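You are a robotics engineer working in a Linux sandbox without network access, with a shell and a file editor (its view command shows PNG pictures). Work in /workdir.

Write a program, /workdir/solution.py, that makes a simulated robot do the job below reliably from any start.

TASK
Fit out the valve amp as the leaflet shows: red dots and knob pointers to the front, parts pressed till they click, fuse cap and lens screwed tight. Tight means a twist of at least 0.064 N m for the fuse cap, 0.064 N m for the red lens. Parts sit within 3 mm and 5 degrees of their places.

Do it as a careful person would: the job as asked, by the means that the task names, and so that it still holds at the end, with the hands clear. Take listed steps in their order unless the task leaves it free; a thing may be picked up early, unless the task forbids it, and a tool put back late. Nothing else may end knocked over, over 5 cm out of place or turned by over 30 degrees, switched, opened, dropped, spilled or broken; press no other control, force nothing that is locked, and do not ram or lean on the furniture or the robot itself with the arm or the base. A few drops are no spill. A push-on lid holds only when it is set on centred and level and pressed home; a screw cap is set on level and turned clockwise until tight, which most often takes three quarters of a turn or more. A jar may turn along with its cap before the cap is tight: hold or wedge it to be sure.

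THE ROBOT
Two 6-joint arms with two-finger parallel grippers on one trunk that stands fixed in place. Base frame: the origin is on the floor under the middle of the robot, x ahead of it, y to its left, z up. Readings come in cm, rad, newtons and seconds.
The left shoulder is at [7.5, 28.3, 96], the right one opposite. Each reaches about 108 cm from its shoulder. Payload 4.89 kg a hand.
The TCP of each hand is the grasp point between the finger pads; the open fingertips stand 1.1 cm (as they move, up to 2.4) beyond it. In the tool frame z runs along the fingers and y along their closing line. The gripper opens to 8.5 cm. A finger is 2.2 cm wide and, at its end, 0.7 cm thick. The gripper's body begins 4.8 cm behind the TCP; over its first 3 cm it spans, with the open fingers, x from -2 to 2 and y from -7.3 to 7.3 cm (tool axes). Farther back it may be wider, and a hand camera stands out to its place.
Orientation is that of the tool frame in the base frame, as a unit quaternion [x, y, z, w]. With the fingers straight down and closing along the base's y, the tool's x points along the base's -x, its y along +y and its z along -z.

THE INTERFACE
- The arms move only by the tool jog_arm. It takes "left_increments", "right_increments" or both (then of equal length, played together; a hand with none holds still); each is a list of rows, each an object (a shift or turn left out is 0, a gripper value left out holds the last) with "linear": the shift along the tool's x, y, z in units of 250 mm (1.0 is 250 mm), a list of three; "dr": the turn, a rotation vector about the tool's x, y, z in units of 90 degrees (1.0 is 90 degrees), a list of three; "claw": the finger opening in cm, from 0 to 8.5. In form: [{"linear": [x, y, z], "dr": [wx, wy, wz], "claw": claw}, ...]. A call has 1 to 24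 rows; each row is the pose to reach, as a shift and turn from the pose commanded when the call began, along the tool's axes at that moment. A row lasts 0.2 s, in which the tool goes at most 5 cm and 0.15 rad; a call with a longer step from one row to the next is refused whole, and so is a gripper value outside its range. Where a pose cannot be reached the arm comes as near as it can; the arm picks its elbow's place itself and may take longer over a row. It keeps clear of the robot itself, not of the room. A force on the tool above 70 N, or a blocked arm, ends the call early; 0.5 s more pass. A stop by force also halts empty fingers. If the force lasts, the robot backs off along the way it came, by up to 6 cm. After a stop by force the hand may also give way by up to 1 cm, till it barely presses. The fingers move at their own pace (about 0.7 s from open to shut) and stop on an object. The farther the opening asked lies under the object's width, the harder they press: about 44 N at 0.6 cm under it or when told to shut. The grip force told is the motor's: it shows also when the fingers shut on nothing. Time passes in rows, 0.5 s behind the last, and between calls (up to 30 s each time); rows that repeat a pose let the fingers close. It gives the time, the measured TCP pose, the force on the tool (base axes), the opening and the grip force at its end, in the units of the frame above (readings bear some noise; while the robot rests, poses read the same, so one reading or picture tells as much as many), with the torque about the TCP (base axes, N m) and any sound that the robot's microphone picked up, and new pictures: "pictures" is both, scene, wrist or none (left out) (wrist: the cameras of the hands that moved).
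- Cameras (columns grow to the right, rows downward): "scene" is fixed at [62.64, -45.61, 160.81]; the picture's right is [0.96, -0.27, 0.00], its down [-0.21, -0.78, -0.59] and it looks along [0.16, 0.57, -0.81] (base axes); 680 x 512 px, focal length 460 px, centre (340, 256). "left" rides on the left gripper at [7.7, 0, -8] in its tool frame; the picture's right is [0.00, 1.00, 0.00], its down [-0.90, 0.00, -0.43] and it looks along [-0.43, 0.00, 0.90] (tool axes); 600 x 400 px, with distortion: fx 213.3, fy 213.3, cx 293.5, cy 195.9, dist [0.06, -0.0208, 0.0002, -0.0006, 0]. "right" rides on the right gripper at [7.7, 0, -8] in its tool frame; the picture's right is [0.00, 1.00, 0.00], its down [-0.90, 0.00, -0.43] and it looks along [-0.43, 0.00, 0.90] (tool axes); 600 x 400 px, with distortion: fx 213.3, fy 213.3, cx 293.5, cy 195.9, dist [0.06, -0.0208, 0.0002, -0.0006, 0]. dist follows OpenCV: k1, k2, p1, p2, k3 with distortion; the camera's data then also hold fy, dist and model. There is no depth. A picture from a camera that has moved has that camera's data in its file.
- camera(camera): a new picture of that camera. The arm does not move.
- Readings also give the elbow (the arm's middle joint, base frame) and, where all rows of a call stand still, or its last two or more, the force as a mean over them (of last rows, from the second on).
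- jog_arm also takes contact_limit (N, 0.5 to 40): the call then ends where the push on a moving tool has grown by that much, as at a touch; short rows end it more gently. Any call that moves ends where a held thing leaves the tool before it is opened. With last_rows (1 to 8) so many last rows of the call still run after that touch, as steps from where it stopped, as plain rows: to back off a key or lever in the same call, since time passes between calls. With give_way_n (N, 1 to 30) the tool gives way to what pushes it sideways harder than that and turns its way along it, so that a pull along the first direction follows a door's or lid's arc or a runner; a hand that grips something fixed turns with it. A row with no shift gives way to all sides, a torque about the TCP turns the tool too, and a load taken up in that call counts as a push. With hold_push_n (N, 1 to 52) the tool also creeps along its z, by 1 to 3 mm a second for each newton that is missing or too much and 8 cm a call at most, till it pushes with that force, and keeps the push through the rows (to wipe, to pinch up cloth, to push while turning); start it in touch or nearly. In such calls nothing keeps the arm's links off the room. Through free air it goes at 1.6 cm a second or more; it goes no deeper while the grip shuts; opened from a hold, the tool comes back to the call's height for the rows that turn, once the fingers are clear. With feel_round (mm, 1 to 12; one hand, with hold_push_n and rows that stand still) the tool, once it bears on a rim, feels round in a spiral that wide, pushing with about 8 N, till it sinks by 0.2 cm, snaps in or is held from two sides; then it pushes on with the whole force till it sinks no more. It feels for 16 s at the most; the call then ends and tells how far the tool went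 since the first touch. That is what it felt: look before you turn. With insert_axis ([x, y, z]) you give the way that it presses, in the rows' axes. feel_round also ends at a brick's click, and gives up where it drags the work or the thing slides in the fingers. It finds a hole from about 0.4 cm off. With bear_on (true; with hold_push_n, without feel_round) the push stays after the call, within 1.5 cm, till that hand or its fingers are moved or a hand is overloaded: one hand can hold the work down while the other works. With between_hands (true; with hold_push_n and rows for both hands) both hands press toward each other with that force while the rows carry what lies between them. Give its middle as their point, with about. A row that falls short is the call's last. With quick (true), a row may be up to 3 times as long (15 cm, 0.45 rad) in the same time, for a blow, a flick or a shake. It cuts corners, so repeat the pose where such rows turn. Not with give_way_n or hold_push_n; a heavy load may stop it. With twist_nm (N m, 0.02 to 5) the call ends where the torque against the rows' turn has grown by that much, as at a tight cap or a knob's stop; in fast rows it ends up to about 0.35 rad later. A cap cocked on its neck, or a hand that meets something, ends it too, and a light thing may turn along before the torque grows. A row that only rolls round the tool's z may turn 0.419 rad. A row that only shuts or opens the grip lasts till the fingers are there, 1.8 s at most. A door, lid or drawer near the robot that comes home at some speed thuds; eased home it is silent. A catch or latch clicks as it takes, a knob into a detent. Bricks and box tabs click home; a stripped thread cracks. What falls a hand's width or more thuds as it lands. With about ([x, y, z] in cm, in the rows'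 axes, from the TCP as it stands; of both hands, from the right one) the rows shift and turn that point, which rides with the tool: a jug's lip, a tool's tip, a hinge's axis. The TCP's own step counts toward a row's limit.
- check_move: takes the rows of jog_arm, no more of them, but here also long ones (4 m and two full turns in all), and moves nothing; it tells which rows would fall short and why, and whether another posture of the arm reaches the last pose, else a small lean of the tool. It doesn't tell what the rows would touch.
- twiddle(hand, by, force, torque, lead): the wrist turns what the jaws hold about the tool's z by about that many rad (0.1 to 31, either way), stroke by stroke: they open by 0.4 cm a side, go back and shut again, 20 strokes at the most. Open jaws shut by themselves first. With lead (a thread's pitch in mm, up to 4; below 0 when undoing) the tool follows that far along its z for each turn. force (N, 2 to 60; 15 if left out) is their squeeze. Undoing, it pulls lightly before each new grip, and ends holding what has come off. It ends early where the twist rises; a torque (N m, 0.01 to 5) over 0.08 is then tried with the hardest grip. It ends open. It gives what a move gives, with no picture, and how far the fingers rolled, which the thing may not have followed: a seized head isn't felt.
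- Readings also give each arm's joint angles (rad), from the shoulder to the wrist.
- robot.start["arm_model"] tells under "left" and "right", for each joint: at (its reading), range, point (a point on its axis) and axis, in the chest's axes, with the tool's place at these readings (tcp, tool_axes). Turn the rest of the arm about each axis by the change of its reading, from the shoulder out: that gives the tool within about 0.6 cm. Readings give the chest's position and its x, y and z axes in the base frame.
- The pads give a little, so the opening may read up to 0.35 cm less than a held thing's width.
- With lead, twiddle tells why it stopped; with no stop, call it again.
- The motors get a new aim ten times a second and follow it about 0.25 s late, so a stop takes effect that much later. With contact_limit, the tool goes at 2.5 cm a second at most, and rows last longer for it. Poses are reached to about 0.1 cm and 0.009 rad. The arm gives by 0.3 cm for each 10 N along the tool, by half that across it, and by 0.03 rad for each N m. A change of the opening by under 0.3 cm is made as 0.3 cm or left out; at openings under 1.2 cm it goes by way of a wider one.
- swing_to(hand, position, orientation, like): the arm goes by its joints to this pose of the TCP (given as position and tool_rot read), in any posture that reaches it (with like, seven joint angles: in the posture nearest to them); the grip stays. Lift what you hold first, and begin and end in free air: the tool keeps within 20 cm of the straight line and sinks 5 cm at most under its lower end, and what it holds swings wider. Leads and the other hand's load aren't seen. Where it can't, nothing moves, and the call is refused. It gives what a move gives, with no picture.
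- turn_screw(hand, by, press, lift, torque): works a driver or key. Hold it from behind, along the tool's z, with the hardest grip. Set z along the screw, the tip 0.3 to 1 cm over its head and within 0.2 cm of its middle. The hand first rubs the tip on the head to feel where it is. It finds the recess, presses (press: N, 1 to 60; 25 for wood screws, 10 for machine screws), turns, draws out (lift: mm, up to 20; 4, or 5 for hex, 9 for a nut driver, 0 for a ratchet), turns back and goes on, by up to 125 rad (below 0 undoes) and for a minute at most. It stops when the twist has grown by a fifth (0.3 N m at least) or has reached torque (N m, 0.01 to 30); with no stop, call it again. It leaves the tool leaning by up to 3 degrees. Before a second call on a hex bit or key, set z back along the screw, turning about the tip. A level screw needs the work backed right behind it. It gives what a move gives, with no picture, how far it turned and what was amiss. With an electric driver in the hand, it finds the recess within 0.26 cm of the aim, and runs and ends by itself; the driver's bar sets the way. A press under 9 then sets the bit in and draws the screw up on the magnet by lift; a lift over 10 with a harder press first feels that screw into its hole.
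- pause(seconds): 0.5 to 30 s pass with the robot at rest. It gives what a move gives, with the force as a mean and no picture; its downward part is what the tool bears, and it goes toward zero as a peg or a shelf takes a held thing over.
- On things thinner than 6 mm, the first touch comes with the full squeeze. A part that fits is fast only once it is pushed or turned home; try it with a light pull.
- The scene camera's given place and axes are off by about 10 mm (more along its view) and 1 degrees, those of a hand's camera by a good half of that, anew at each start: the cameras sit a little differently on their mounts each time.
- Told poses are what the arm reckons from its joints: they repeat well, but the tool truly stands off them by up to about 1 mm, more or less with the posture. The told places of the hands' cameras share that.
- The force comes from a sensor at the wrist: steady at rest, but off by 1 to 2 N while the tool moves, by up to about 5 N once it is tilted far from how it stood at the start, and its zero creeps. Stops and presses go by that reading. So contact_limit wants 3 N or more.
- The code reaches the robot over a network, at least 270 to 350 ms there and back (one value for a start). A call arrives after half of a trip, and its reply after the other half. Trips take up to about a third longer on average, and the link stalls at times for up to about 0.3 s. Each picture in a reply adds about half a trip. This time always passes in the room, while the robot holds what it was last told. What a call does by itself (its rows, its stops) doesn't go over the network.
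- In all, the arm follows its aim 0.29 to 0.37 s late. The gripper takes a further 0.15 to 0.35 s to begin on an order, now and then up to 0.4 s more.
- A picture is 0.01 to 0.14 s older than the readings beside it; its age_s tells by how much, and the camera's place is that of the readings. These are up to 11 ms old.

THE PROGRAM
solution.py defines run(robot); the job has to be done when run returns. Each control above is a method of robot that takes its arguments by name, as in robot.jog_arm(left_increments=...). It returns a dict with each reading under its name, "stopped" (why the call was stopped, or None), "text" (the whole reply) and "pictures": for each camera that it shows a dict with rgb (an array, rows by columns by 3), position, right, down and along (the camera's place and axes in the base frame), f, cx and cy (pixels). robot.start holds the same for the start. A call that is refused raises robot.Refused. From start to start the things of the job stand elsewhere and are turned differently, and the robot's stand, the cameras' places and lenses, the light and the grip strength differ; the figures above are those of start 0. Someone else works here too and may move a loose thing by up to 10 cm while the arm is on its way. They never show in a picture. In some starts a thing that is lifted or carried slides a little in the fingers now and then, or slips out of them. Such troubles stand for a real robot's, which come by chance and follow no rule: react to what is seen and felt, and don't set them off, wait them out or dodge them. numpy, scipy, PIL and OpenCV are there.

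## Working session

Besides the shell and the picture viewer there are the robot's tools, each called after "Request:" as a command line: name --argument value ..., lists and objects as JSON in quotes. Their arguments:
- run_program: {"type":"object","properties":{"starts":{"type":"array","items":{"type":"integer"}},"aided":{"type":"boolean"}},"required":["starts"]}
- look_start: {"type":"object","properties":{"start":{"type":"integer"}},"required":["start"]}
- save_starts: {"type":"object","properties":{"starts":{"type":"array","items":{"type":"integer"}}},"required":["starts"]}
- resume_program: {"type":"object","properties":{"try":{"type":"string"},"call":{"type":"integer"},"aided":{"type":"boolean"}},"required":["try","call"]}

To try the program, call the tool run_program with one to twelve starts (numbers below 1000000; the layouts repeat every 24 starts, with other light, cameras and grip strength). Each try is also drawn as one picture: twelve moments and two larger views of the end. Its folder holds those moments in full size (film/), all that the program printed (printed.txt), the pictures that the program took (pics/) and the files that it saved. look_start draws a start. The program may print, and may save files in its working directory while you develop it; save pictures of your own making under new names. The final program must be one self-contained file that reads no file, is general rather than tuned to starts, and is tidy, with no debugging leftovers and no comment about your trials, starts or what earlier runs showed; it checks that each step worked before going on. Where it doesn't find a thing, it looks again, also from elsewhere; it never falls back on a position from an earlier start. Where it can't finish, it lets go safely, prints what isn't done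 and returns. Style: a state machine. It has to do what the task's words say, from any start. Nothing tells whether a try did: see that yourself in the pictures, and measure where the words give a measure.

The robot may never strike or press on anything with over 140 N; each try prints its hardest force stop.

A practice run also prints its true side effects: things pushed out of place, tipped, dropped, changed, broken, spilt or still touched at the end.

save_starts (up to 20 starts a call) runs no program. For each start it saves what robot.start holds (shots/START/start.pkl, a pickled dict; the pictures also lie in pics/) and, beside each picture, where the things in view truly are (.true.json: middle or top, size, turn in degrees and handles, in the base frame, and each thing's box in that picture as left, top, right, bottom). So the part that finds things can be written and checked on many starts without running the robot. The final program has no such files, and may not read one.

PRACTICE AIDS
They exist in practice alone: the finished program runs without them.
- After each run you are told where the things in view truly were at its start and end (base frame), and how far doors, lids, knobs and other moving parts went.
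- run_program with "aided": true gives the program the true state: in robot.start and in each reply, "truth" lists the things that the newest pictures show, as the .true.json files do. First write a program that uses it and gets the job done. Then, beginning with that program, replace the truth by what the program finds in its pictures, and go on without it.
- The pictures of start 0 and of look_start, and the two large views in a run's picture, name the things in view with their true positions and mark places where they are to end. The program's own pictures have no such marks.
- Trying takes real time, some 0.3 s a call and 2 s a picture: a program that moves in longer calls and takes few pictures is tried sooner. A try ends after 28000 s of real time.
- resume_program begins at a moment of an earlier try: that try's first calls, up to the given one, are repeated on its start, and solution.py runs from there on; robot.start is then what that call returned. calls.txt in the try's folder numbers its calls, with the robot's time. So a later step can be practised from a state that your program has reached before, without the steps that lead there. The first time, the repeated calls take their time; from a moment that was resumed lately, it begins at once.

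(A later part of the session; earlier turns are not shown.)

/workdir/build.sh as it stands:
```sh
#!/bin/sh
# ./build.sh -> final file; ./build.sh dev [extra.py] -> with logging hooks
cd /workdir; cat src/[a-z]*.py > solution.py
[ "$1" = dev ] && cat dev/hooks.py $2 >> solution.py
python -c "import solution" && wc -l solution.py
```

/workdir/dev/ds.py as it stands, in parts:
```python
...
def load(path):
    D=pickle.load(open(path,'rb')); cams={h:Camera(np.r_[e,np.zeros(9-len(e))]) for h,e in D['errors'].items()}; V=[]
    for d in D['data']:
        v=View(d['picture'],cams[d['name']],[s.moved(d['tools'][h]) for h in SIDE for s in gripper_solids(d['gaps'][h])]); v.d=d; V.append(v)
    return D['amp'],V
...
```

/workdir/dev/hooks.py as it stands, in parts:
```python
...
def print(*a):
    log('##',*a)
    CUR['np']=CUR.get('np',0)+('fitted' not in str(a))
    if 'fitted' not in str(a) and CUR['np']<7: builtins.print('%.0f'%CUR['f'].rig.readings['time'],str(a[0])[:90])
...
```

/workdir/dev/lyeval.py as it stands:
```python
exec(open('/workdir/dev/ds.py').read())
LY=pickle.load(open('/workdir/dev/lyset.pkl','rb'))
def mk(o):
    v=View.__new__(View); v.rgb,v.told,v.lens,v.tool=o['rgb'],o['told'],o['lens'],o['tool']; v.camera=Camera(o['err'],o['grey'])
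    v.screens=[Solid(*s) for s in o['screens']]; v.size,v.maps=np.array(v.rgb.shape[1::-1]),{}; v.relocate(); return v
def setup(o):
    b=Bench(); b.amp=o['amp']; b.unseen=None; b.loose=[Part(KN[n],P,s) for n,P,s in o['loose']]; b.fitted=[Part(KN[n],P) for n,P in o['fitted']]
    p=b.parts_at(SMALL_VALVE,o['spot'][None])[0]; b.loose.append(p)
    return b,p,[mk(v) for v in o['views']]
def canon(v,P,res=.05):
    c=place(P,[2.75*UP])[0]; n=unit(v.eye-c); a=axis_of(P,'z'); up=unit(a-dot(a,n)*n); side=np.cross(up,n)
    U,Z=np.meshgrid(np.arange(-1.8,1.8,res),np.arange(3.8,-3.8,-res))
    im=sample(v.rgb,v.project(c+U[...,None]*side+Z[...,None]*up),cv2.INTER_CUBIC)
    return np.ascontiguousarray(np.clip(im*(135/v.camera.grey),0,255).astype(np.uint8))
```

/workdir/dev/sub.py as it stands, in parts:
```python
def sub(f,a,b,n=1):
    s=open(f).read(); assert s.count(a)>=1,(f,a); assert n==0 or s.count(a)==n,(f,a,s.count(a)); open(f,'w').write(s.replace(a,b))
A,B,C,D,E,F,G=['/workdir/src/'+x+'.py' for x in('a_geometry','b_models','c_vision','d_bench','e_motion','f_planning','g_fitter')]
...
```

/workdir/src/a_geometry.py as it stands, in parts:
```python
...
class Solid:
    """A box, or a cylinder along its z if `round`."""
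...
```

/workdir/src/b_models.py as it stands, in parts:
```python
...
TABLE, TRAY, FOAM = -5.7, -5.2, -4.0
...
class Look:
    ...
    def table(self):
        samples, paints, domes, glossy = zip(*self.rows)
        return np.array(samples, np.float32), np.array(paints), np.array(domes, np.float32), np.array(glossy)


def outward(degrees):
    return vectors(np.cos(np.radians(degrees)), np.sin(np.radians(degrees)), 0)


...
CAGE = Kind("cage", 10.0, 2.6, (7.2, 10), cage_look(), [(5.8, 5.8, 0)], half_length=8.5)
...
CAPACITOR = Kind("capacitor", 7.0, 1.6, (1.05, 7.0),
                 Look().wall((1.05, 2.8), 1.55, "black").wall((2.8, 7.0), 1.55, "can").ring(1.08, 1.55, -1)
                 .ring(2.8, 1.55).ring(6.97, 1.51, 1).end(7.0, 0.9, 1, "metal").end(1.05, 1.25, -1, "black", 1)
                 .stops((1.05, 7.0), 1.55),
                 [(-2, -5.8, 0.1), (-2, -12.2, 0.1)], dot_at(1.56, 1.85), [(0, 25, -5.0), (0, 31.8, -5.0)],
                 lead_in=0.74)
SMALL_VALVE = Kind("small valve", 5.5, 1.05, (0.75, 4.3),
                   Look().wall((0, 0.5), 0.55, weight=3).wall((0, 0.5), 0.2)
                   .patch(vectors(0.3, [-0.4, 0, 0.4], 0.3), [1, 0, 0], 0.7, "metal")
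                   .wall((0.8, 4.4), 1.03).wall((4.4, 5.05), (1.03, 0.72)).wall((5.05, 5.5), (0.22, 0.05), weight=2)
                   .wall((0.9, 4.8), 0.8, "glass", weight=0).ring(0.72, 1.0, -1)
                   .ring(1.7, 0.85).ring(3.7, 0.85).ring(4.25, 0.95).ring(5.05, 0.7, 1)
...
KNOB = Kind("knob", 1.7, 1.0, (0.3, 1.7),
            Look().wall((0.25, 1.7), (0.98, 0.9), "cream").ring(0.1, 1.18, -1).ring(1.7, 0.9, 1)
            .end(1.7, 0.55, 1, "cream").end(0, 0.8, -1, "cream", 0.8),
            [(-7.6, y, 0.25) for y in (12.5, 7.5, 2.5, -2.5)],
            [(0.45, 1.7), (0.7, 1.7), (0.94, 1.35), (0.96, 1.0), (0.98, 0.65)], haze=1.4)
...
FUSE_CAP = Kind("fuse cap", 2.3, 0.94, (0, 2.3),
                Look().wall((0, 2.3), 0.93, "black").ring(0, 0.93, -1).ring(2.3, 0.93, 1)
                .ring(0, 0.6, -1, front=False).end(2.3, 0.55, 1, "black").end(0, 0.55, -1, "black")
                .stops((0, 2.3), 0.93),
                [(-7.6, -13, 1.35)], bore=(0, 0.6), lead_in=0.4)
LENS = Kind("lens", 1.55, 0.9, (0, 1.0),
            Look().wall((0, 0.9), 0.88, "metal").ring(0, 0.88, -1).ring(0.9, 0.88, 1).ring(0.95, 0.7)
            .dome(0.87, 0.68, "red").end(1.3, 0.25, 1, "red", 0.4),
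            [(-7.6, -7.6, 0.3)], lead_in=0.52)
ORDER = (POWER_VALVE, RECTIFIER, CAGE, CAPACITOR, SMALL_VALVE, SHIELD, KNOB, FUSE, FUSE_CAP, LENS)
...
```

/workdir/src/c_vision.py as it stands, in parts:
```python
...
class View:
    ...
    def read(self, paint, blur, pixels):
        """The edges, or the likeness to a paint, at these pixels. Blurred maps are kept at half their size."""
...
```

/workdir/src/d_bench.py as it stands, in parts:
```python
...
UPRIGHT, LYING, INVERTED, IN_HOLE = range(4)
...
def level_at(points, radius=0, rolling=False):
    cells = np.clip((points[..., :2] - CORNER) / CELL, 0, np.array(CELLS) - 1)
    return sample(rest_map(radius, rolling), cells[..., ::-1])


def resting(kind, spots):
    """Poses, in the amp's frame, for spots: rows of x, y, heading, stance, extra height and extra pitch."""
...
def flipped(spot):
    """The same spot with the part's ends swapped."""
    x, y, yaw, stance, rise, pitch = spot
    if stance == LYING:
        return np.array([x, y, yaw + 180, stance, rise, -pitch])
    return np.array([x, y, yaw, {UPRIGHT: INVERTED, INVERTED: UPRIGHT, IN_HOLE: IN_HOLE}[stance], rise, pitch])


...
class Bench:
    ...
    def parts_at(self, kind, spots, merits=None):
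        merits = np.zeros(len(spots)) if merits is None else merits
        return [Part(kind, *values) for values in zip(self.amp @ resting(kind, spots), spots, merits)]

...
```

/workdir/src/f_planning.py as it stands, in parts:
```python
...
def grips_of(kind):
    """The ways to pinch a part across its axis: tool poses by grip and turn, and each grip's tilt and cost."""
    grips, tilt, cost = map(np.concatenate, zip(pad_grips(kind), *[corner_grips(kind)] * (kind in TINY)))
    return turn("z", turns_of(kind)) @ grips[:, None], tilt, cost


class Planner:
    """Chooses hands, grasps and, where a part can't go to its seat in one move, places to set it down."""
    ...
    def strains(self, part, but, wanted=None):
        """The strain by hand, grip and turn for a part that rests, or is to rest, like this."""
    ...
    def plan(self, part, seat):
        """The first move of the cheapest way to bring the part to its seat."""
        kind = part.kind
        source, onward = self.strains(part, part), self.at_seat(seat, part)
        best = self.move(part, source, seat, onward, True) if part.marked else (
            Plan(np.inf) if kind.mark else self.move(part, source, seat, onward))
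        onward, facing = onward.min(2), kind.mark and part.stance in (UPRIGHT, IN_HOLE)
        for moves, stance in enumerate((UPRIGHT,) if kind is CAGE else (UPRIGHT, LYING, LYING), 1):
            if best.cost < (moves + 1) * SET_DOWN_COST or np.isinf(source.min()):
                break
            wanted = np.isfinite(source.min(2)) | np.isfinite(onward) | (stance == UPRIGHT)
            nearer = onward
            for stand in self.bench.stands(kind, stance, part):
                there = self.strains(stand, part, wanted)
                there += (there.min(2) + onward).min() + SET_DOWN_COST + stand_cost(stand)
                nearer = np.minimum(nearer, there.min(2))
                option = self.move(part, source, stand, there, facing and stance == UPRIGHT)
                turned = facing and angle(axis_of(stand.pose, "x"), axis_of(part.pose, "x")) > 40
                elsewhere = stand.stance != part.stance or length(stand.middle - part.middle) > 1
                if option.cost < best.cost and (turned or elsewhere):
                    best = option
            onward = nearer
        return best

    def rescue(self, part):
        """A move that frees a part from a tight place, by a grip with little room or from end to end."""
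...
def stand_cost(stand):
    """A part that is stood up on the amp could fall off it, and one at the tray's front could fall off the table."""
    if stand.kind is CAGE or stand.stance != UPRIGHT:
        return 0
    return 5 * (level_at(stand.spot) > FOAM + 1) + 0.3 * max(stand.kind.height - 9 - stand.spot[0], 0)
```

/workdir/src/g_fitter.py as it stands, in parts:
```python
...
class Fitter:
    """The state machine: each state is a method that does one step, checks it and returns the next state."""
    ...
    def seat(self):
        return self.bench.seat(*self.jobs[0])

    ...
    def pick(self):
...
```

View /workdir/v/a.png

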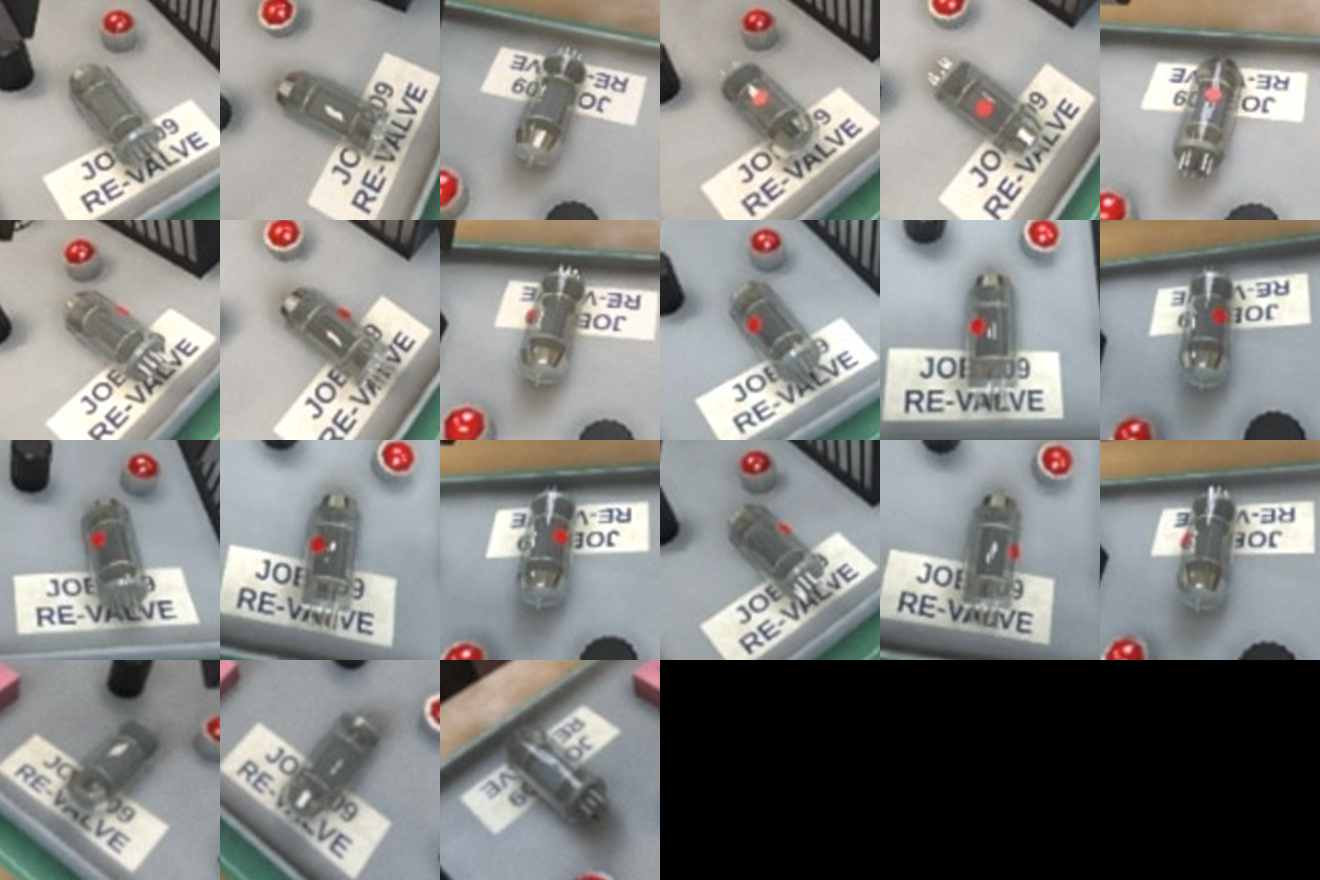

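```bash
cd /workdir && cat > dev/chains.py <<'EOF'
import sys
exec(open('/workdir/dev/lyeval.py').read())
if sys.argv[1]=='old': exec(open('dev/src_035/f_planning.py').read())
b,p,W=setup(LY[29]); D=pickle.load(open('runs/031_start145/shots.pkl','rb')); b.leaflet=Solid(*D['leaflet']); del D
pl=Planner(b); b.loose.remove(p); fitted=b.fitted
CASES=[(SMALL_VALVE,s) for s in ([-9.62,26.24,255],[-11.9,27.4,196],[-5.3,17.6,207],[3,28,0],[-3.8,24.6,270],[-8,-36,20])]+[(CAPACITOR,s) for s in ([-4.3,45.4,340],[-6.5,30,166],[-6.9,24.6,0],[-10.7,44.2,69])]+[(KNOB,[-8,-36,20]),(KNOB,[3,28,100])]
for kind,spot in CASES:
    b.fitted=[q for q in fitted if ORDER.index(q.kind)<ORDER.index(kind)]
    p=b.parts_at(kind,np.array([spot+[1,0,0]],float))[0]; out=[]
    for _ in range(5):
        b.loose.append(p); P=pl.plan(p,b.seat(kind,kind.seats[-1])); b.loose.remove(p)
        if np.isinf(P.cost): out.append('inf'); break
        p=P.target; out.append('%.1f %s'%(P.cost,p.spot[:4].astype(int).tolist()))
        if p.stance!=LYING: break
    print(kind.name,spot,'|',' | '.join(out),flush=True)
EOF
python - <<'EOF'
exec(open('dev/sub.py').read())
sub(F,'''            nearer = onward
''','''            nearer = onward + (np.inf if kind.mark and stance == UPRIGHT else 0)
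''')
sub(F,'''        """The first move of the cheapest way to bring the part to its seat."""
''','''        """The first move of the cheapest way to bring the part to its seat. A mark is only read on a standing part."""
''')
sub(F,'''    """A part that is stood up on the amp could fall off it, and one at the tray's front could fall off the table."""
    if stand.kind is CAGE or stand.stance != UPRIGHT:
        return 0
''','''    """A part that is stood up on the amp could fall off it, and one at the tray's front could fall off the table.

    A small valve's glass shows better on the foam than on the tray."""
    if stand.kind is CAGE or stand.stance != UPRIGHT:
        return 4 * (stand.kind is SMALL_VALVE and level_at(stand.spot) < TRAY + 0.5)
''')
EOF
export OMP_NUM_THREADS=1; (python dev/chains.py old > /tmp/old.txt &  python dev/chains.py new > /tmp/new.txt; wait); paste -d'\n' /tmp/old.txt /tmp/new.txt
```

```text
small valve [-9.62, 26.24, 255] | 12.1 [-8, 28, 180, 3]
small valve [-9.62, 26.24, 255] | 12.1 [-8, 28, 180, 3]
small valve [-11.9, 27.4, 196] | 14.0 [-8, 28, 180, 3]
small valve [-11.9, 27.4, 196] | 14.0 [-8, 28, 180, 3]
small valve [-5.3, 17.6, 207] | inf
small valve [-5.3, 17.6, 207] | inf
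small valve [3, 28, 0] | 15.2 [-9, 24, 90, 1] | 12.1 [-8, 28, 180, 3]
small valve [3, 28, 0] | 17.1 [-9, 24, 90, 1] | 12.1 [-8, 28, 180, 3]
small valve [-3.8, 24.6, 270] | inf
small valve [-3.8, 24.6, 270] | inf
small valve [-8, -36, 20] | 13.5 [-8, 22, 180, 3]
small valve [-8, -36, 20] | 13.5 [-8, 22, 180, 3]
capacitor [-4.3, 45.4, 340] | 11.2 [0, 25, 180, 3]
capacitor [-4.3, 45.4, 340] | 11.2 [0, 25, 180, 3]
capacitor [-6.5, 30, 166] | 10.5 [0, 25, 180, 3]
capacitor [-6.5, 30, 166] | 10.5 [0, 25, 180, 3]
capacitor [-6.9, 24.6, 0] | 11.6 [0, 31, 180, 3]
capacitor [-6.9, 24.6, 0] | 11.6 [0, 31, 180, 3]
capacitor [-10.7, 44.2, 69] | 12.7 [-8, 32, 270, 1] | 10.6 [0, 31, 180, 3]
capacitor [-10.7, 44.2, 69] | 15.3 [-8, 25, 90, 1] | 10.6 [0, 31, 180, 3]
knob [-8, -36, 20] | inf
knob [-8, -36, 20] | inf
knob [3, 28, 100] | inf
knob [3, 28, 100] | inf
```

```bash
cd /workdir && python - <<'EOF'
s=open('dev/chains.py').read()
s=s[:s.index('CASES=')]+'''
for kind in (KNOB,LENS,FUSE_CAP):
  for spot in ([-8,-36,20],[-8,-36,200],[3,28,100],[3,28,190],[-8,-30,270],[-16,0,140]):
    p=b.parts_at(kind,np.array([spot+[1,0,0]],float))[0]; b.loose.append(p)
    src=pl.strains(p,p); P=pl.plan(p,b.seat(kind,kind.seats[-1])); R=pl.rescue(p) if np.isinf(P.cost) else P; b.loose.remove(p)
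    print(kind.name,spot,'tilts',np.unique(grips_of(kind)[1][np.isfinite(src.min((0,2)))]),'%.1f %.1f'%(P.cost,R.cost),R.target and R.target.spot,flush=True)
'''
open('/tmp/t12.py','w').write(s)
EOF
export OMP_NUM_THREADS=1; time (python /tmp/t12.py old > /tmp/old.txt &  python /tmp/t12.py new > /tmp/new.txt; wait); paste -d'\n' /tmp/old.txt /tmp/new.txt; cat dev/x_tiny.py | head -30; grep -h "exam . . knob \[[^]]* 1\. " runs/0[23]*/log.txt | grep "tilt[5-9]\|tilt1[0-9][0-9]" | head
```

```text
knob [-8, -36, 20] tilts [-90.  90.] inf 4.1 [ -9.5 -33.    0.    1.    0.    0. ]
knob [-8, -36, 20] tilts [-90.  90.] inf 4.1 [ -9.5 -33.    0.    1.    0.    0. ]
knob [-8, -36, 200] tilts [-90.  90.] inf 4.2 [ -9.5 -33.  180.    1.    0.    0. ]
knob [-8, -36, 200] tilts [-90.  90.] inf 4.2 [ -9.5 -33.  180.    1.    0.    0. ]
knob [3, 28, 100] tilts [-90.  90.] inf 4.1 [-9. 34. 90.  1.  0.  0.]
knob [3, 28, 100] tilts [-90.  90.] inf 4.1 [-9. 34. 90.  1.  0.  0.]
knob [3, 28, 190] tilts [-90.] inf 4.1 [-9. 25. 90.  1.  0.  0.]
knob [3, 28, 190] tilts [-90.] inf 4.1 [-9. 25. 90.  1.  0.  0.]
knob [-8, -30, 270] tilts [-90.  90.] inf 4.1 [ -9.5 -33.    0.    1.    0.    0. ]
knob [-8, -30, 270] tilts [-90.  90.] inf 4.1 [ -9.5 -33.    0.    1.    0.    0. ]
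knob [-16, 0, 140] tilts [-90.  90.] inf 4.0 [ -9.  25. 270.   1.   0.   0.]
knob [-16, 0, 140] tilts [-90.  90.] inf 4.0 [ -9.  25. 270.   1.   0.   0.]
lens [-8, -36, 20] tilts [-127. -120. -105.  -90.  -75.  -60.  -53.   53.   60.   75.   90.  105.  120.  127.] inf 4.4 [ -9. -34.   0.   1.   0.   0.]
lens [-8, -36, 20] tilts [-127. -120. -105.  -90.  -75.  -60.  -53.   53.   60.   75.   90.  105.  120.  127.] inf 4.4 [ -9. -34.   0.   1.   0.   0.]
lens [-8, -36, 200] tilts [-127. -120. -105.  -90.  -75.  -60.  -53.  -45.  -38.   38.   45.   53.   60.   75.   90.  105.  120.  127.] inf 4.2 [ -9. -34. 180.   1.   0.   0.]
lens [-8, -36, 200] tilts [-127. -120. -105.  -90.  -75.  -60.  -53.  -45.  -38.   38.   45.   53.   60.   75.   90.  105.  120.  127.] inf 4.2 [ -9. -34. 180.   1.   0.   0.]
lens [3, 28, 100] tilts [-120. -105.  -90.  -75.  -60.  -53.   53.   60.   75.   90.] inf 4.5 [-9. 23.  0.  1.  0.  0.]
lens [3, 28, 100] tilts [-120. -105.  -90.  -75.  -60.  -53.   53.   60.   75.   90.] inf 4.5 [-9. 23.  0.  1.  0.  0.]
lens [3, 28, 190] tilts [-105.  -90.  -75.  -60.  -53.  -45.  -38.] inf 4.4 [-1.5 27.  90.   1.   0.   0. ]
lens [3, 28, 190] tilts [-105.  -90.  -75.  -60.  -53.  -45.  -38.] inf 4.4 [-1.5 27.  90.   1.   0.   0. ]
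lens [-8, -30, 270] tilts [-127. -120. -105.  -90.  -75.  -60.  -53.  -45.  -38.   38.   45.   53.   60.   75.   90.  105.  120.] inf 4.3 [ -9. -34.   0.   1.   0.   0.]
lens [-8, -30, 270] tilts [-127. -120. -105.  -90.  -75.  -60.  -53.  -45.  -38.   38.   45.   53.   60.   75.   90.  105.  120.] inf 4.3 [ -9. -34.   0.   1.   0.   0.]
lens [-16, 0, 140] tilts [-120. -105.  -90.  -75.  -60.  -53.  -45.   38.   45.   53.   60.   75.   90.  105.] inf 4.2 [-1.5 27.  90.   1.   0.   0. ]
lens [-16, 0, 140] tilts [-120. -105.  -90.  -75.  -60.  -53.  -45.   38.   45.   53.   60.   75.   90.  105.] inf 4.2 [-1.5 27.  90.   1.   0.   0. ]
fuse cap [-8, -36, 20] tilts [-127. -120. -105.  -90.  -75.  -60.  -53.   53.   60.   75.   90.  105.  120.  127.] 15.4 15.4 [ -1. -36. 180.   0.   0.   0.]
fuse cap [-8, -36, 20] tilts [-127. -120. -105.  -90.  -75.  -60.  -53.   53.   60.   75.   90.  105.  120.  127.] 15.4 15.4 [ -1. -36. 180.   0.   0.   0.]
fuse cap [-8, -36, 200] tilts [-127. -120. -105.  -90.  -75.  -60.  -53.  -45.  -38.   38.   45.   53.   60.   75.   90.  105.  120.  127.] 14.3 14.3 [ -1. -36. 180.   0.   0.   0.]
fuse cap [-8, -36, 200] tilts [-127. -120. -105.  -90.  -75.  -60.  -53.  -45.  -38.   38.   45.   53.   60.   75.   90.  105.  120.  127.] 14.3 14.3 [ -1. -36. 180.   0.   0.   0.]
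fuse cap [3, 28, 100] tilts [-120. -105.  -90.  -75.  -60.  -53.   53.   60.   75.   90.  105.] 14.5 14.5 [ -1.  23. 180.   0.   0.   0.]
fuse cap [3, 28, 100] tilts [-120. -105.  -90.  -75.  -60.  -53.   53.   60.   75.   90.  105.] 14.5 14.5 [ -1.  23. 180.   0.   0.   0.]
fuse cap [3, 28, 190] tilts [-105.  -90.  -75.  -60.  -53.  -45.  -38.] 14.2 14.2 [ -1.  23. 180.   0.   0.   0.]
fuse cap [3, 28, 190] tilts [-105.  -90.  -75.  -60.  -53.  -45.  -38.] 14.2 14.2 [ -1.  23. 180.   0.   0.   0.]
fuse cap [-8, -30, 270] tilts [-127. -120. -105.  -90.  -75.  -60.  -53.  -45.  -38.   38.   45.   53.   60.   75.   90.  105.  120.] 14.3 14.3 [ -1. -36. 180.   0.   0.   0.]
fuse cap [-8, -30, 270] tilts [-127. -120. -105.  -90.  -75.  -60.  -53.  -45.  -38.   38.   45.   53.   60.   75.   90.  105.  120.] 14.3 14.3 [ -1. -36. 180.   0.   0.   0.]
fuse cap [-16, 0, 140] tilts [-127. -120. -105.  -90.  -75.  -60.  -53.  -45.   38.   45.   53.   60.   75.   90.  105.] 14.2 14.2 [ -1.  36. 180.   0.   0.   0.]
fuse cap [-16, 0, 140] tilts [-127. -120. -105.  -90.  -75.  -60.  -53.  -45.   38.   45.   53.   60.   75.   90.  105.] 14.2 14.2 [ -1.  36. 180.   0.   0.   0.]
def setup(f):
    CUR['rng']=rng=np.random.default_rng(int(abs(f.start_views[0].told).sum()*1000))
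    big=(POWER_VALVE,RECTIFIER,SMALL_VALVE)[rng.integers(3)]
    f.jobs=[(big,big.seats[0]),(KNOB,KNOB.seats[3]),(FUSE,FUSE.seats[0]),(FUSE_CAP,FUSE_CAP.seats[0]),(LENS,LENS.seats[0])]
_carry=Fitter.carry
def carry(self):
    rig,h,rng=self.rig,self.hand,CUR['rng']; k=self.held.kind
    if CUR.get('dropped')==len(self.jobs) or k is KNOB: return _carry(self)
    CUR['dropped']=len(self.jobs); rig.park(OTHER[h]); rig.parked.discard(h)
    if k in TINY:
        S=self.bench.stands(k,LYING); T=np.array([shift(*S[rng.integers(len(S))].middle+[0,0,rng.uniform(4,7)])@turn('z',rng.uniform(0,360))@turn('y',rng.uniform(30,55))@POINTING_DOWN for _ in range(200)])
        T=T[np.isfinite(self.planner.strain(h,2,T,2,self.bench.obstacles(),.8))]; rig.travel(h,T[0])
    else:
        path=rig.route(h,self.above_target()); rig.follow(h,path[:int(rng.uniform(24,42))],2.6)
    p=self.held; log('DROP',k.name,place(inverse(self.bench.amp),[p.middle])[0],'tilt%.0f'%angle(axis_of(p.pose,'z'),UP))
    rig.grip(h,self.plan.width+.9); rig.grip(h,max(self.plan.width-.8,0))
    raise Setback('dropped')
Fitter.carry=carry
_plan0=Planner.plan
def plan(self,part,seat):
    if part.kind is KNOB and not CUR.get('inv'):
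        CUR['tries']=CUR.get('tries',0)+1; src=self.strains(part,part)
        for st in (INVERTED,LYING) if CUR['tries']<4 else ():
            P=min([self.move(part,src,s,self.strains(s,part)+RANDOM.uniform(0,3)) for s in self.bench.stands(KNOB,st,part)],key=lambda p:p.cost)
            if np.isfinite(P.cost): CUR['inv']=st==INVERTED; log('FORCE',st); return P
    return _plan0(self,part,seat)
Planner.plan=plan
_give_up=Fitter.give_up
def give_up(self):
    CUR['skips']=CUR.get('skips',0)+1; kind=self.jobs[0][0]; log('SKIP',kind.name); builtins.print('SKIP',kind.name)
 351   exam l 3 knob [ -1.6  37.2 183.3   1.    0.    0. ] m0.39 ERR[ 0.15 -0.    0.09] tilt90
 401   exam l 3 knob [  5.1  35.  181.9   1.    0.    0. ] m0.36 ERR[ 0.1  -0.09  0.09] tilt90
 451   exam l 3 knob [-2.  33.  88.7  1.   0.   0. ] m0.33 ERR[ 0.01 -0.04  0.09] tilt90
 505   exam l 3 knob [ -2.1  36.8 180.5   1.    0.    0. ] m0.37 ERR[ 0.13 -0.05  0.09] tilt90
 406   exam l 3 knob [-2.1 23.  90.7  1.   0.   0. ] m0.27 ERR[ 0.02 -0.05  0.04] tilt88
 469   exam l 4 knob [-2.  22.9 93.1  1.   0.   0. ] m0.25 ERR[ 0.03 -0.1   0.04] tilt88
 517   exam l 3 knob [-9.6 25.9 87.9  1.   0.   0. ] m0.30 ERR[ 0.1  -0.02  0.04] tilt88
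 379   exam r 3 knob [ -9.6  33.  270.6   1.    0.    0. ] m0.28 ERR[0.12 0.08 0.01] tilt90
 432   exam r 3 knob [  1.3  20.  268.3   1.    0.    0. ] m0.25 ERR[-0.03  0.01  0.01] tilt90
 490   exam r 3 knob [ -9.6  33.  271.    1.    0.    0. ] m0.24 ERR[0.   0.09 0.01] tilt90
real	1m7.711s
user	2m12.735s
sys	0m0.662s
```

```bash
cd /workdir && cat > dev/x_sv.py <<'EOF'


def setup(f):
    """The capacitors, then the lying small valve; in some runs its ends are swapped at the first pick."""
    f.jobs=[j for j in f.jobs if j[0] in (CAPACITOR,SMALL_VALVE)][:3]
    force=[3*(int(f.rig.readings['pictures']['scene']['rgb'].sum())%2==0)]
    ch=Fitter.choose
    def choose(self):
        if self.rig.readings['time']>1250: return self.give_up
        if self.jobs and self.jobs[0][0] is SMALL_VALVE:
            n=self.setbacks; self.setbacks=0; P=[p for p in self.bench.loose if p.kind is SMALL_VALVE]
            if self.part not in P and P: self.part=min(P,key=lambda p:p.stance)
            r=ch(self); self.setbacks=n; return r
        return ch(self)
    Fitter.choose=choose
    ex=Fitter.examine
    def examine(self,hand,part):
        r=ex(self,hand,part)
        if r and force[0] and CUR['state']=='inspect' and part is self.part and part.kind is SMALL_VALVE and part.stance==LYING:
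            s=flipped(part.spot+np.r_[-.5*outward(part.spot[2])[:2],0,0,0,0]); part.spot=s; part.pose=self.bench.amp@resting(part.kind,[s])[0]; print('FORCED FLIP'); force[0]-=1
        return r
    Fitter.examine=examine
    en=Fitter.enter
    def enter(self):
        if self.plan.target.kind is SMALL_VALVE and (self.plan.target.spot is None or self.plan.target.stance!=LYING): force[0]=0
        return en(self)
    Fitter.enter=enter
EOF
./build.sh dev dev/x_sv.py
```

```text
2510 solution.py
```

Request:
run_program --starts '[193,1,25,121,7,31,127,145]' --aided true

```text
start 193: the program ran to its end; ended at 687 s after 325 calls; force stops 0; side effects: none; picture: runs/039_start193/film.png
truly, at the start (base frame, cm): mains fuse middle [73.0, -7.5, 76.1], turned -90.0 degrees; black power valve middle [88.5, 48.5, 79.2], turned -65.0 degrees; black power valve middle [88.5, 42.0, 79.2], turned -120.0 degrees; brown rectifier valve middle [88.5, 35.5, 79.2], turned -75.0 degrees; can capacitor middle [77.3, 58.9, 75.6], turned 161.0 degrees; can capacitor middle [75.0, 43.5, 77.0], turned -104.0 degrees; small valve middle [73.5, 48.0, 77.5], turned -70.0 degrees; valve shield middle [90.0, -8.4, 75.9], turned -56.0 degrees; small valve middle [69.7, 41.0, 76.4], turned -73.0 degrees; valve shield middle [97.7, -16.8, 75.4], turned 61.0 degrees; small valve middle [73.5, 36.0, 77.5], turned -60.0 degrees; valve shield middle [95.9, -7.8, 75.4], turned 95.0 degrees; cream knob middle [84.3, -6.5, 75.3], turned -60.0 degrees; cream knob middle [84.3, -11.9, 75.3], turned -130.0 degrees; cream knob middle [84.3, -17.3, 75.3], turned -105.0 degrees; cream knob middle [78.8, -6.5, 75.3], turned -40.0 degrees
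truly, at the end (base frame, cm): mains fuse middle [73.0, -7.5, 76.1], turned -90.0 degrees; black power valve middle [88.6, 48.5, 79.2], turned -65.0 degrees; black power valve middle [88.6, 42.0, 79.2], turned -120.0 degrees; brown rectifier valve middle [88.5, 35.5, 79.2], turned -75.0 degrees; can capacitor middle [79.6, 1.3, 83.3], turned -90.0 degrees; can capacitor middle [79.5, 7.7, 83.3], turned -90.0 degrees; small valve middle [73.6, 48.0, 77.5], turned -70.0 degrees; valve shield middle [90.1, -8.4, 75.9], turned -56.0 degrees; small valve middle [79.6, 25.7, 82.6], turned -89.0 degrees; valve shield middle [97.7, -16.8, 75.4], turned 61.0 degrees; small valve middle [73.5, 36.0, 77.5], turned -60.0 degrees; valve shield middle [95.9, -7.8, 75.4], turned 95.0 degrees; cream knob middle [84.3, -6.5, 75.3], turned -60.0 degrees; cream knob middle [84.3, -11.9, 75.3], turned -130.0 degrees; cream knob middle [84.3, -17.3, 75.3], turned -105.0 degrees; cream knob middle [78.8, -6.5, 75.3], turned -40.0 degrees
END notes 0 fitted 3 t 686.8 cpu69 MB 442

start 1: the program ran to its end; ended at 1005 s after 483 calls; force stops 0; side effects: none; picture: runs/039_start1/film.png
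truly, at the start (base frame, cm): mains fuse middle [73.0, -7.5, 76.1], turned -90.0 degrees; black power valve middle [88.5, 48.5, 79.2], turned -65.0 degrees; black power valve middle [88.5, 42.0, 79.2], turned -120.0 degrees; brown rectifier valve middle [88.5, 35.5, 79.2], turned -75.0 degrees; can capacitor middle [77.3, 58.9, 75.6], turned 161.0 degrees; can capacitor middle [75.0, 43.5, 77.0], turned -104.0 degrees; small valve middle [73.5, 48.0, 77.5], turned -70.0 degrees; valve shield middle [90.0, -8.4, 75.9], turned -56.0 degrees; small valve middle [69.7, 41.0, 76.4], turned -73.0 degrees; valve shield middle [97.7, -16.8, 75.4], turned 61.0 degrees; small valve middle [73.5, 36.0, 77.5], turned -60.0 degrees; valve shield middle [95.9, -7.8, 75.4], turned 95.0 degrees; cream knob middle [84.3, -6.5, 75.3], turned -60.0 degrees; cream knob middle [84.3, -11.9, 75.3], turned -130.0 degrees; cream knob middle [84.3, -17.3, 75.3], turned -105.0 degrees; cream knob middle [78.8, -6.5, 75.3], turned -40.0 degrees
truly, at the end (base frame, cm): mains fuse middle [73.0, -7.5, 76.1], turned -90.0 degrees; black power valve middle [88.6, 48.5, 79.2], turned -65.0 degrees; black power valve middle [88.6, 42.0, 79.2], turned -120.0 degrees; brown rectifier valve middle [88.6, 35.5, 79.2], turned -75.0 degrees; can capacitor middle [79.6, 1.3, 83.4], turned -91.0 degrees; can capacitor middle [79.6, 7.7, 83.3], turned -91.0 degrees; small valve middle [73.6, 48.0, 77.5], turned -70.0 degrees; valve shield middle [90.1, -8.4, 75.9], turned -56.0 degrees; small valve middle [79.6, 25.7, 82.6], turned -91.0 degrees; valve shield middle [97.7, -16.8, 75.4], turned 61.0 degrees; small valve middle [73.6, 36.0, 77.5], turned -60.0 degrees; valve shield middle [95.9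, -7.8, 75.4], turned 95.0 degrees; cream knob middle [84.3, -6.5, 75.3], turned -60.0 degrees; cream knob middle [84.3, -11.9, 75.3], turned -130.0 degrees; cream knob middle [84.3, -17.3, 75.3], turned -105.0 degrees; cream knob middle [78.8, -6.5, 75.3], turned -40.0 degrees
511 FORCED FLIP
699 press_on_top: the small valve does not click home
702 the small valve has slid in the fingers
708 the small valve has slid in the fingers
827 press_on_top: the small valve does not click home
830 the small valve has slid in the fingers
END notes 8 fitted 3 t 1004.7 cpu85 MB 416

start 25: the program ran to its end; ended at 855 s after 417 calls; force stops 0; side effects: none; picture: runs/039_start25/film.png
truly, at the start (base frame, cm): black power valve middle [88.5, 48.5, 79.2], turned -65.0 degrees; black power valve middle [88.5, 42.0, 79.2], turned -120.0 degrees; brown rectifier valve middle [88.5, 35.5, 79.2], turned -75.0 degrees; can capacitor middle [77.3, 58.9, 75.6], turned 161.0 degrees; can capacitor middle [75.0, 43.5, 77.0], turned -104.0 degrees; small valve middle [73.5, 48.0, 77.5], turned -70.0 degrees; valve shield middle [90.0, -8.4, 75.9], turned -56.0 degrees; small valve middle [69.7, 41.0, 76.4], turned -73.0 degrees; valve shield middle [97.7, -16.8, 75.4], turned 61.0 degrees; small valve middle [73.5, 36.0, 77.5], turned -60.0 degrees; valve shield middle [95.9, -7.8, 75.4], turned 95.0 degrees; cream knob middle [84.3, -6.5, 75.3], turned -60.0 degrees; cream knob middle [84.3, -11.9, 75.3], turned -130.0 degrees; cream knob middle [84.3, -17.3, 75.3], turned -105.0 degrees; cream knob middle [78.8, -6.5, 75.3], turned -40.0 degrees; fuse cap middle [78.5, -11.9, 75.6], turned -90.0 degrees
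truly, at the end (base frame, cm): mains fuse middle [73.0, -7.5, 76.1], turned -90.0 degrees; black power valve middle [88.6, 48.5, 79.2], turned -65.0 degrees; black power valve middle [88.6, 42.0, 79.2], turned -120.0 degrees; brown rectifier valve middle [88.5, 35.5, 79.2], turned -75.0 degrees; can capacitor middle [79.5, 1.3, 83.3], turned -91.0 degrees; can capacitor middle [79.5, 7.7, 83.3], turned -91.0 degrees; small valve middle [73.6, 48.0, 77.5], turned -70.0 degrees; valve shield middle [90.1, -8.4, 75.9], turned -56.0 degrees; small valve middle [79.6, 25.7, 82.6], turned -91.0 degrees; valve shield middle [97.7, -16.8, 75.4], turned 61.0 degrees; small valve middle [73.5, 36.0, 77.5], turned -60.0 degrees; valve shield middle [95.9, -7.8, 75.4], turned 95.0 degrees; cream knob middle [84.3, -6.5, 75.3], turned -60.0 degrees; cream knob middle [84.3, -11.9, 75.3], turned -130.0 degrees; cream knob middle [84.3, -17.3, 75.3], turned -105.0 degrees; cream knob middle [78.8, -6.5, 75.3], turned -40.0 degrees
478 FORCED FLIP
695 press_on_top: the small valve does not click home
END notes 2 fitted 3 t 854.7 cpu78 MB 447

start 121: the program ran to its end; ended at 828 s after 386 calls; force stops 0; side effects: none; picture: runs/039_start121/film.png
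truly, at the start (base frame, cm): mains fuse middle [73.0, -7.5, 76.1], turned -90.0 degrees; black power valve middle [88.5, 48.5, 79.2], turned -65.0 degrees; black power valve middle [88.5, 42.0, 79.2], turned -120.0 degrees; brown rectifier valve middle [88.5, 35.5, 79.2], turned -75.0 degrees; can capacitor middle [77.3, 58.9, 75.6], turned 161.0 degrees; can capacitor middle [75.0, 43.5, 77.0], turned -104.0 degrees; small valve middle [73.5, 48.0, 77.5], turned -70.0 degrees; valve shield middle [90.0, -8.4, 75.9], turned -56.0 degrees; small valve middle [69.7, 41.0, 76.4], turned -73.0 degrees; valve shield middle [97.7, -16.8, 75.4], turned 61.0 degrees; small valve middle [73.5, 36.0, 77.5], turned -60.0 degrees; valve shield middle [95.9, -7.8, 75.4], turned 95.0 degrees; cream knob middle [84.3, -6.5, 75.3], turned -60.0 degrees; cream knob middle [84.3, -11.9, 75.3], turned -130.0 degrees; cream knob middle [84.3, -17.3, 75.3], turned -105.0 degrees; cream knob middle [78.8, -6.5, 75.3], turned -40.0 degrees
truly, at the end (base frame, cm): mains fuse middle [73.0, -7.5, 76.1], turned -90.0 degrees; black power valve middle [88.5, 48.5, 79.2], turned -65.0 degrees; black power valve middle [88.5, 42.0, 79.2], turned -120.0 degrees; brown rectifier valve middle [88.5, 35.5, 79.2], turned -75.0 degrees; can capacitor middle [79.5, 1.3, 83.3], turned -91.0 degrees; can capacitor middle [79.5, 7.7, 83.3], turned -89.0 degrees; small valve middle [73.5, 48.0, 77.5], turned -70.0 degrees; valve shield middle [90.0, -8.4, 75.9], turned -56.0 degrees; small valve middle [79.5, 25.7, 82.6], turned -90.0 degrees; valve shield middle [97.7, -16.8, 75.4], turned 61.0 degrees; small valve middle [73.5, 36.0, 77.5], turned -60.0 degrees; valve shield middle [95.9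, -7.8, 75.4], turned 95.0 degrees; cream knob middle [84.3, -6.5, 75.3], turned -60.0 degrees; cream knob middle [84.3, -11.9, 75.3], turned -130.0 degrees; cream knob middle [84.3, -17.3, 75.3], turned -105.0 degrees; cream knob middle [78.8, -6.5, 75.3], turned -40.0 degrees
293 the capacitor has slid in the fingers
519 FORCED FLIP
END notes 2 fitted 3 t 827.7 cpu77 MB 420

start 7: the program ran to its end; ended at 778 s after 384 calls; force stops 0; side effects: none; picture: runs/039_start7/film.png
truly, at the start (base frame, cm): mains fuse middle [68.0, -17.5, 76.1], turned -90.0 degrees; black power valve middle [83.5, 38.5, 79.2], turned -65.0 degrees; black power valve middle [83.5, 32.0, 79.2], turned -120.0 degrees; brown rectifier valve middle [83.5, 25.5, 79.2], turned -75.0 degrees; can capacitor middle [65.8, 47.7, 75.6], turned 159.0 degrees; can capacitor middle [69.6, 28.1, 77.0], turned -94.0 degrees; small valve middle [68.5, 38.0, 77.5], turned -70.0 degrees; valve shield middle [93.8, -21.3, 75.4], turned 166.0 degrees; small valve middle [68.5, 32.0, 77.5], turned -115.0 degrees; valve shield middle [93.1, -28.5, 75.4], turned -12.0 degrees; small valve middle [71.2, 21.2, 75.5], turned 116.0 degrees; valve shield middle [85.4, -22.7, 75.9], turned 165.0 degrees; cream knob middle [79.3, -16.5, 75.3], turned -60.0 degrees; cream knob middle [79.3, -21.9, 75.3], turned -130.0 degrees; cream knob middle [79.3, -27.3, 75.3], turned -105.0 degrees; cream knob middle [73.8, -16.5, 75.3], turned -40.0 degrees
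truly, at the end (base frame, cm): mains fuse middle [68.0, -17.5, 76.1], turned -90.0 degrees; black power valve middle [83.5, 38.5, 79.2], turned -65.0 degrees; black power valve middle [83.5, 32.0, 79.2], turned -120.0 degrees; brown rectifier valve middle [83.5, 25.5, 79.2], turned -75.0 degrees; can capacitor middle [74.5, -8.7, 83.3], turned -91.0 degrees; can capacitor middle [74.5, -2.3, 83.3], turned -91.0 degrees; small valve middle [68.5, 38.0, 77.5], turned -70.0 degrees; valve shield middle [93.8, -21.3, 75.4], turned 166.0 degrees; small valve middle [68.5, 32.0, 77.5], turned -115.0 degrees; small valve middle [74.5, 15.7, 82.6], turned -90.0 degrees; valve shield middle [85.4, -22.7, 75.9], turned 165.0 degrees; cream knob middle [79.3, -16.5, 75.3], turned -60.0 degrees; cream knob middle [79.3, -21.9, 75.3], turned -130.0 degrees; cream knob middle [79.3, -27.3, 75.3], turned -105.0 degrees; cream knob middle [73.8, -16.5, 75.3], turned -40.0 degrees; fuse cap middle [73.5, -21.9, 75.6], turned -90.0 degrees
472 FORCED FLIP
472 inspect: no way to move the small valve
488 FORCED FLIP
541 FORCED FLIP
END notes 4 fitted 3 t 777.5 cpu90 MB 460

start 31: the program ran to its end; ended at 1049 s after 481 calls; force stops 1, the hardest at 70 N; side effects: none; picture: runs/039_start31/film.png
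truly, at the start (base frame, cm): mains fuse middle [68.0, -17.5, 76.1], turned -90.0 degrees; black power valve middle [83.5, 38.5, 79.2], turned -65.0 degrees; black power valve middle [83.5, 32.0, 79.2], turned -120.0 degrees; brown rectifier valve middle [83.5, 25.5, 79.2], turned -75.0 degrees; can capacitor middle [65.8, 47.7, 75.6], turned 159.0 degrees; can capacitor middle [69.6, 28.1, 77.0], turned -94.0 degrees; small valve middle [68.5, 38.0, 77.5], turned -70.0 degrees; valve shield middle [93.8, -21.3, 75.4], turned 166.0 degrees; small valve middle [68.5, 32.0, 77.5], turned -115.0 degrees; valve shield middle [93.1, -28.5, 75.4], turned -12.0 degrees; small valve middle [71.2, 21.2, 75.5], turned 116.0 degrees; valve shield middle [85.4, -22.7, 75.9], turned 165.0 degrees; cream knob middle [79.3, -16.5, 75.3], turned -60.0 degrees; cream knob middle [79.3, -21.9, 75.3], turned -130.0 degrees; cream knob middle [79.3, -27.3, 75.3], turned -105.0 degrees; cream knob middle [73.8, -16.5, 75.3], turned -40.0 degrees
truly, at the end (base frame, cm): mains fuse middle [68.0, -17.5, 76.1], turned -90.0 degrees; black power valve middle [83.5, 38.5, 79.2], turned -65.0 degrees; black power valve middle [83.5, 32.0, 79.2], turned -120.0 degrees; brown rectifier valve middle [83.5, 25.5, 79.2], turned -75.0 degrees; can capacitor middle [74.5, -8.7, 83.4], turned -90.0 degrees; can capacitor middle [74.5, -2.3, 83.3], turned -89.0 degrees; small valve middle [68.5, 38.0, 77.5], turned -70.0 degrees; valve shield middle [93.8, -21.3, 75.4], turned 166.0 degrees; small valve middle [68.5, 32.0, 77.5], turned -115.0 degrees; valve shield middle [93.1, -28.5, 75.4], turned -12.0 degrees; small valve middle [74.5, 15.7, 82.6], turned -89.0 degrees; valve shield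 middle [85.4, -22.7, 75.9], turned 165.0 degrees; cream knob middle [79.3, -16.5, 75.3], turned -60.0 degrees; cream knob middle [79.3, -21.9, 75.3], turned -130.0 degrees; cream knob middle [79.3, -27.3, 75.3], turned -105.0 degrees; cream knob middle [73.8, -16.5, 75.3], turned -40.0 degrees
511 FORCED FLIP
572 FORCED FLIP
581 pick: the small valve does not show at its place
602 FORCED FLIP
800 press_on_top: the small valve does not click home
809 the small valve has slid in the fingers
END notes 6 fitted 3 t 1049.3 cpu100 MB 474

start 127: the program ran to its end; ended at 684 s after 335 calls; force stops 0; side effects: none; picture: runs/039_start127/film.png
truly, at the start (base frame, cm): mains fuse middle [68.0, -17.5, 76.1], turned -90.0 degrees; black power valve middle [83.5, 38.5, 79.2], turned -65.0 degrees; black power valve middle [83.5, 32.0, 79.2], turned -120.0 degrees; brown rectifier valve middle [83.5, 25.5, 79.2], turned -75.0 degrees; can capacitor middle [65.8, 47.7, 75.6], turned 159.0 degrees; can capacitor middle [69.6, 28.1, 77.0], turned -94.0 degrees; small valve middle [68.5, 38.0, 77.5], turned -70.0 degrees; valve shield middle [93.8, -21.3, 75.4], turned 166.0 degrees; small valve middle [68.5, 32.0, 77.5], turned -115.0 degrees; valve shield middle [93.1, -28.5, 75.4], turned -12.0 degrees; small valve middle [71.2, 21.2, 75.5], turned 116.0 degrees; valve shield middle [85.4, -22.7, 75.9], turned 165.0 degrees; cream knob middle [79.3, -16.5, 75.3], turned -60.0 degrees; cream knob middle [79.3, -21.9, 75.3], turned -130.0 degrees; cream knob middle [79.3, -27.3, 75.3], turned -105.0 degrees; cream knob middle [73.8, -16.5, 75.3], turned -40.0 degrees
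truly, at the end (base frame, cm): mains fuse middle [68.0, -17.5, 76.1], turned -90.0 degrees; black power valve middle [83.5, 38.5, 79.2], turned -65.0 degrees; black power valve middle [83.5, 32.0, 79.2], turned -120.0 degrees; brown rectifier valve middle [83.5, 25.5, 79.2], turned -75.0 degrees; can capacitor middle [74.5, -8.7, 83.3], turned -89.0 degrees; can capacitor middle [74.5, -2.3, 83.3], turned -89.0 degrees; small valve middle [68.5, 38.0, 77.5], turned -70.0 degrees; valve shield middle [93.8, -21.3, 75.4], turned 166.0 degrees; small valve middle [68.5, 32.0, 77.5], turned -115.0 degrees; valve shield middle [93.1, -28.5, 75.4], turned -12.0 degrees; small valve middle [74.5, 15.7, 82.6], turned -88.0 degrees; valve shield middle [85.4, -22.7, 75.9], turned 165.0 degrees; cream knob middle [79.3, -16.5, 75.3], turned -60.0 degrees; cream knob middle [79.3, -21.9, 75.3], turned -130.0 degrees; cream knob middle [79.3, -27.3, 75.3], turned -105.0 degrees; cream knob middle [73.8, -16.5, 75.3], turned -40.0 degrees
END notes 0 fitted 3 t 684.0 cpu79 MB 466

start 145: the program ran to its end; ended at 864 s after 437 calls; force stops 0; side effects: none; picture: runs/039_start145/film.png
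truly, at the start (base frame, cm): mains fuse middle [73.0, -7.5, 76.1], turned -90.0 degrees; black power valve middle [88.5, 48.5, 79.2], turned -65.0 degrees; black power valve middle [88.5, 42.0, 79.2], turned -120.0 degrees; brown rectifier valve middle [88.5, 35.5, 79.2], turned -75.0 degrees; can capacitor middle [77.3, 58.9, 75.6], turned 161.0 degrees; can capacitor middle [75.0, 43.5, 77.0], turned -104.0 degrees; small valve middle [73.5, 48.0, 77.5], turned -70.0 degrees; valve shield middle [90.0, -8.3, 75.9], turned -56.0 degrees; small valve middle [69.7, 41.0, 76.4], turned -73.0 degrees; valve shield middle [97.7, -16.8, 75.4], turned 61.0 degrees; small valve middle [73.5, 36.0, 77.5], turned -60.0 degrees; valve shield middle [95.9, -7.8, 75.4], turned 95.0 degrees; cream knob middle [84.3, -6.5, 75.3], turned -60.0 degrees; cream knob middle [84.3, -11.9, 75.3], turned -130.0 degrees; cream knob middle [84.3, -17.3, 75.3], turned -105.0 degrees; cream knob middle [78.8, -6.5, 75.3], turned -40.0 degrees
truly, at the end (base frame, cm): mains fuse middle [73.0, -7.5, 76.1], turned -90.0 degrees; black power valve middle [88.6, 48.5, 79.2], turned -65.0 degrees; black power valve middle [88.6, 42.0, 79.2], turned -120.0 degrees; brown rectifier valve middle [88.5, 35.5, 79.2], turned -75.0 degrees; can capacitor middle [79.6, 1.3, 83.3], turned -92.0 degrees; can capacitor middle [79.6, 7.7, 83.3], turned -91.0 degrees; small valve middle [73.6, 48.0, 77.5], turned -70.0 degrees; valve shield middle [90.1, -8.3, 75.9], turned -56.0 degrees; small valve middle [79.6, 25.7, 82.6], turned -90.0 degrees; valve shield middle [97.7, -16.8, 75.4], turned 61.0 degrees; small valve middle [73.5, 36.0, 77.5], turned -60.0 degrees; valve shield middle [95.9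, -7.8, 75.4], turned 95.0 degrees; cream knob middle [84.3, -6.5, 75.3], turned -60.0 degrees; cream knob middle [84.3, -11.9, 75.3], turned -130.0 degrees; cream knob middle [84.3, -17.3, 75.3], turned -105.0 degrees; cream knob middle [78.8, -6.5, 75.3], turned -40.0 degrees
497 FORCED FLIP
694 press_on_top: the small valve does not click home
696 the small valve is no longer where it was
END notes 3 fitted 3 t 863.6 cpu80 MB 425
```

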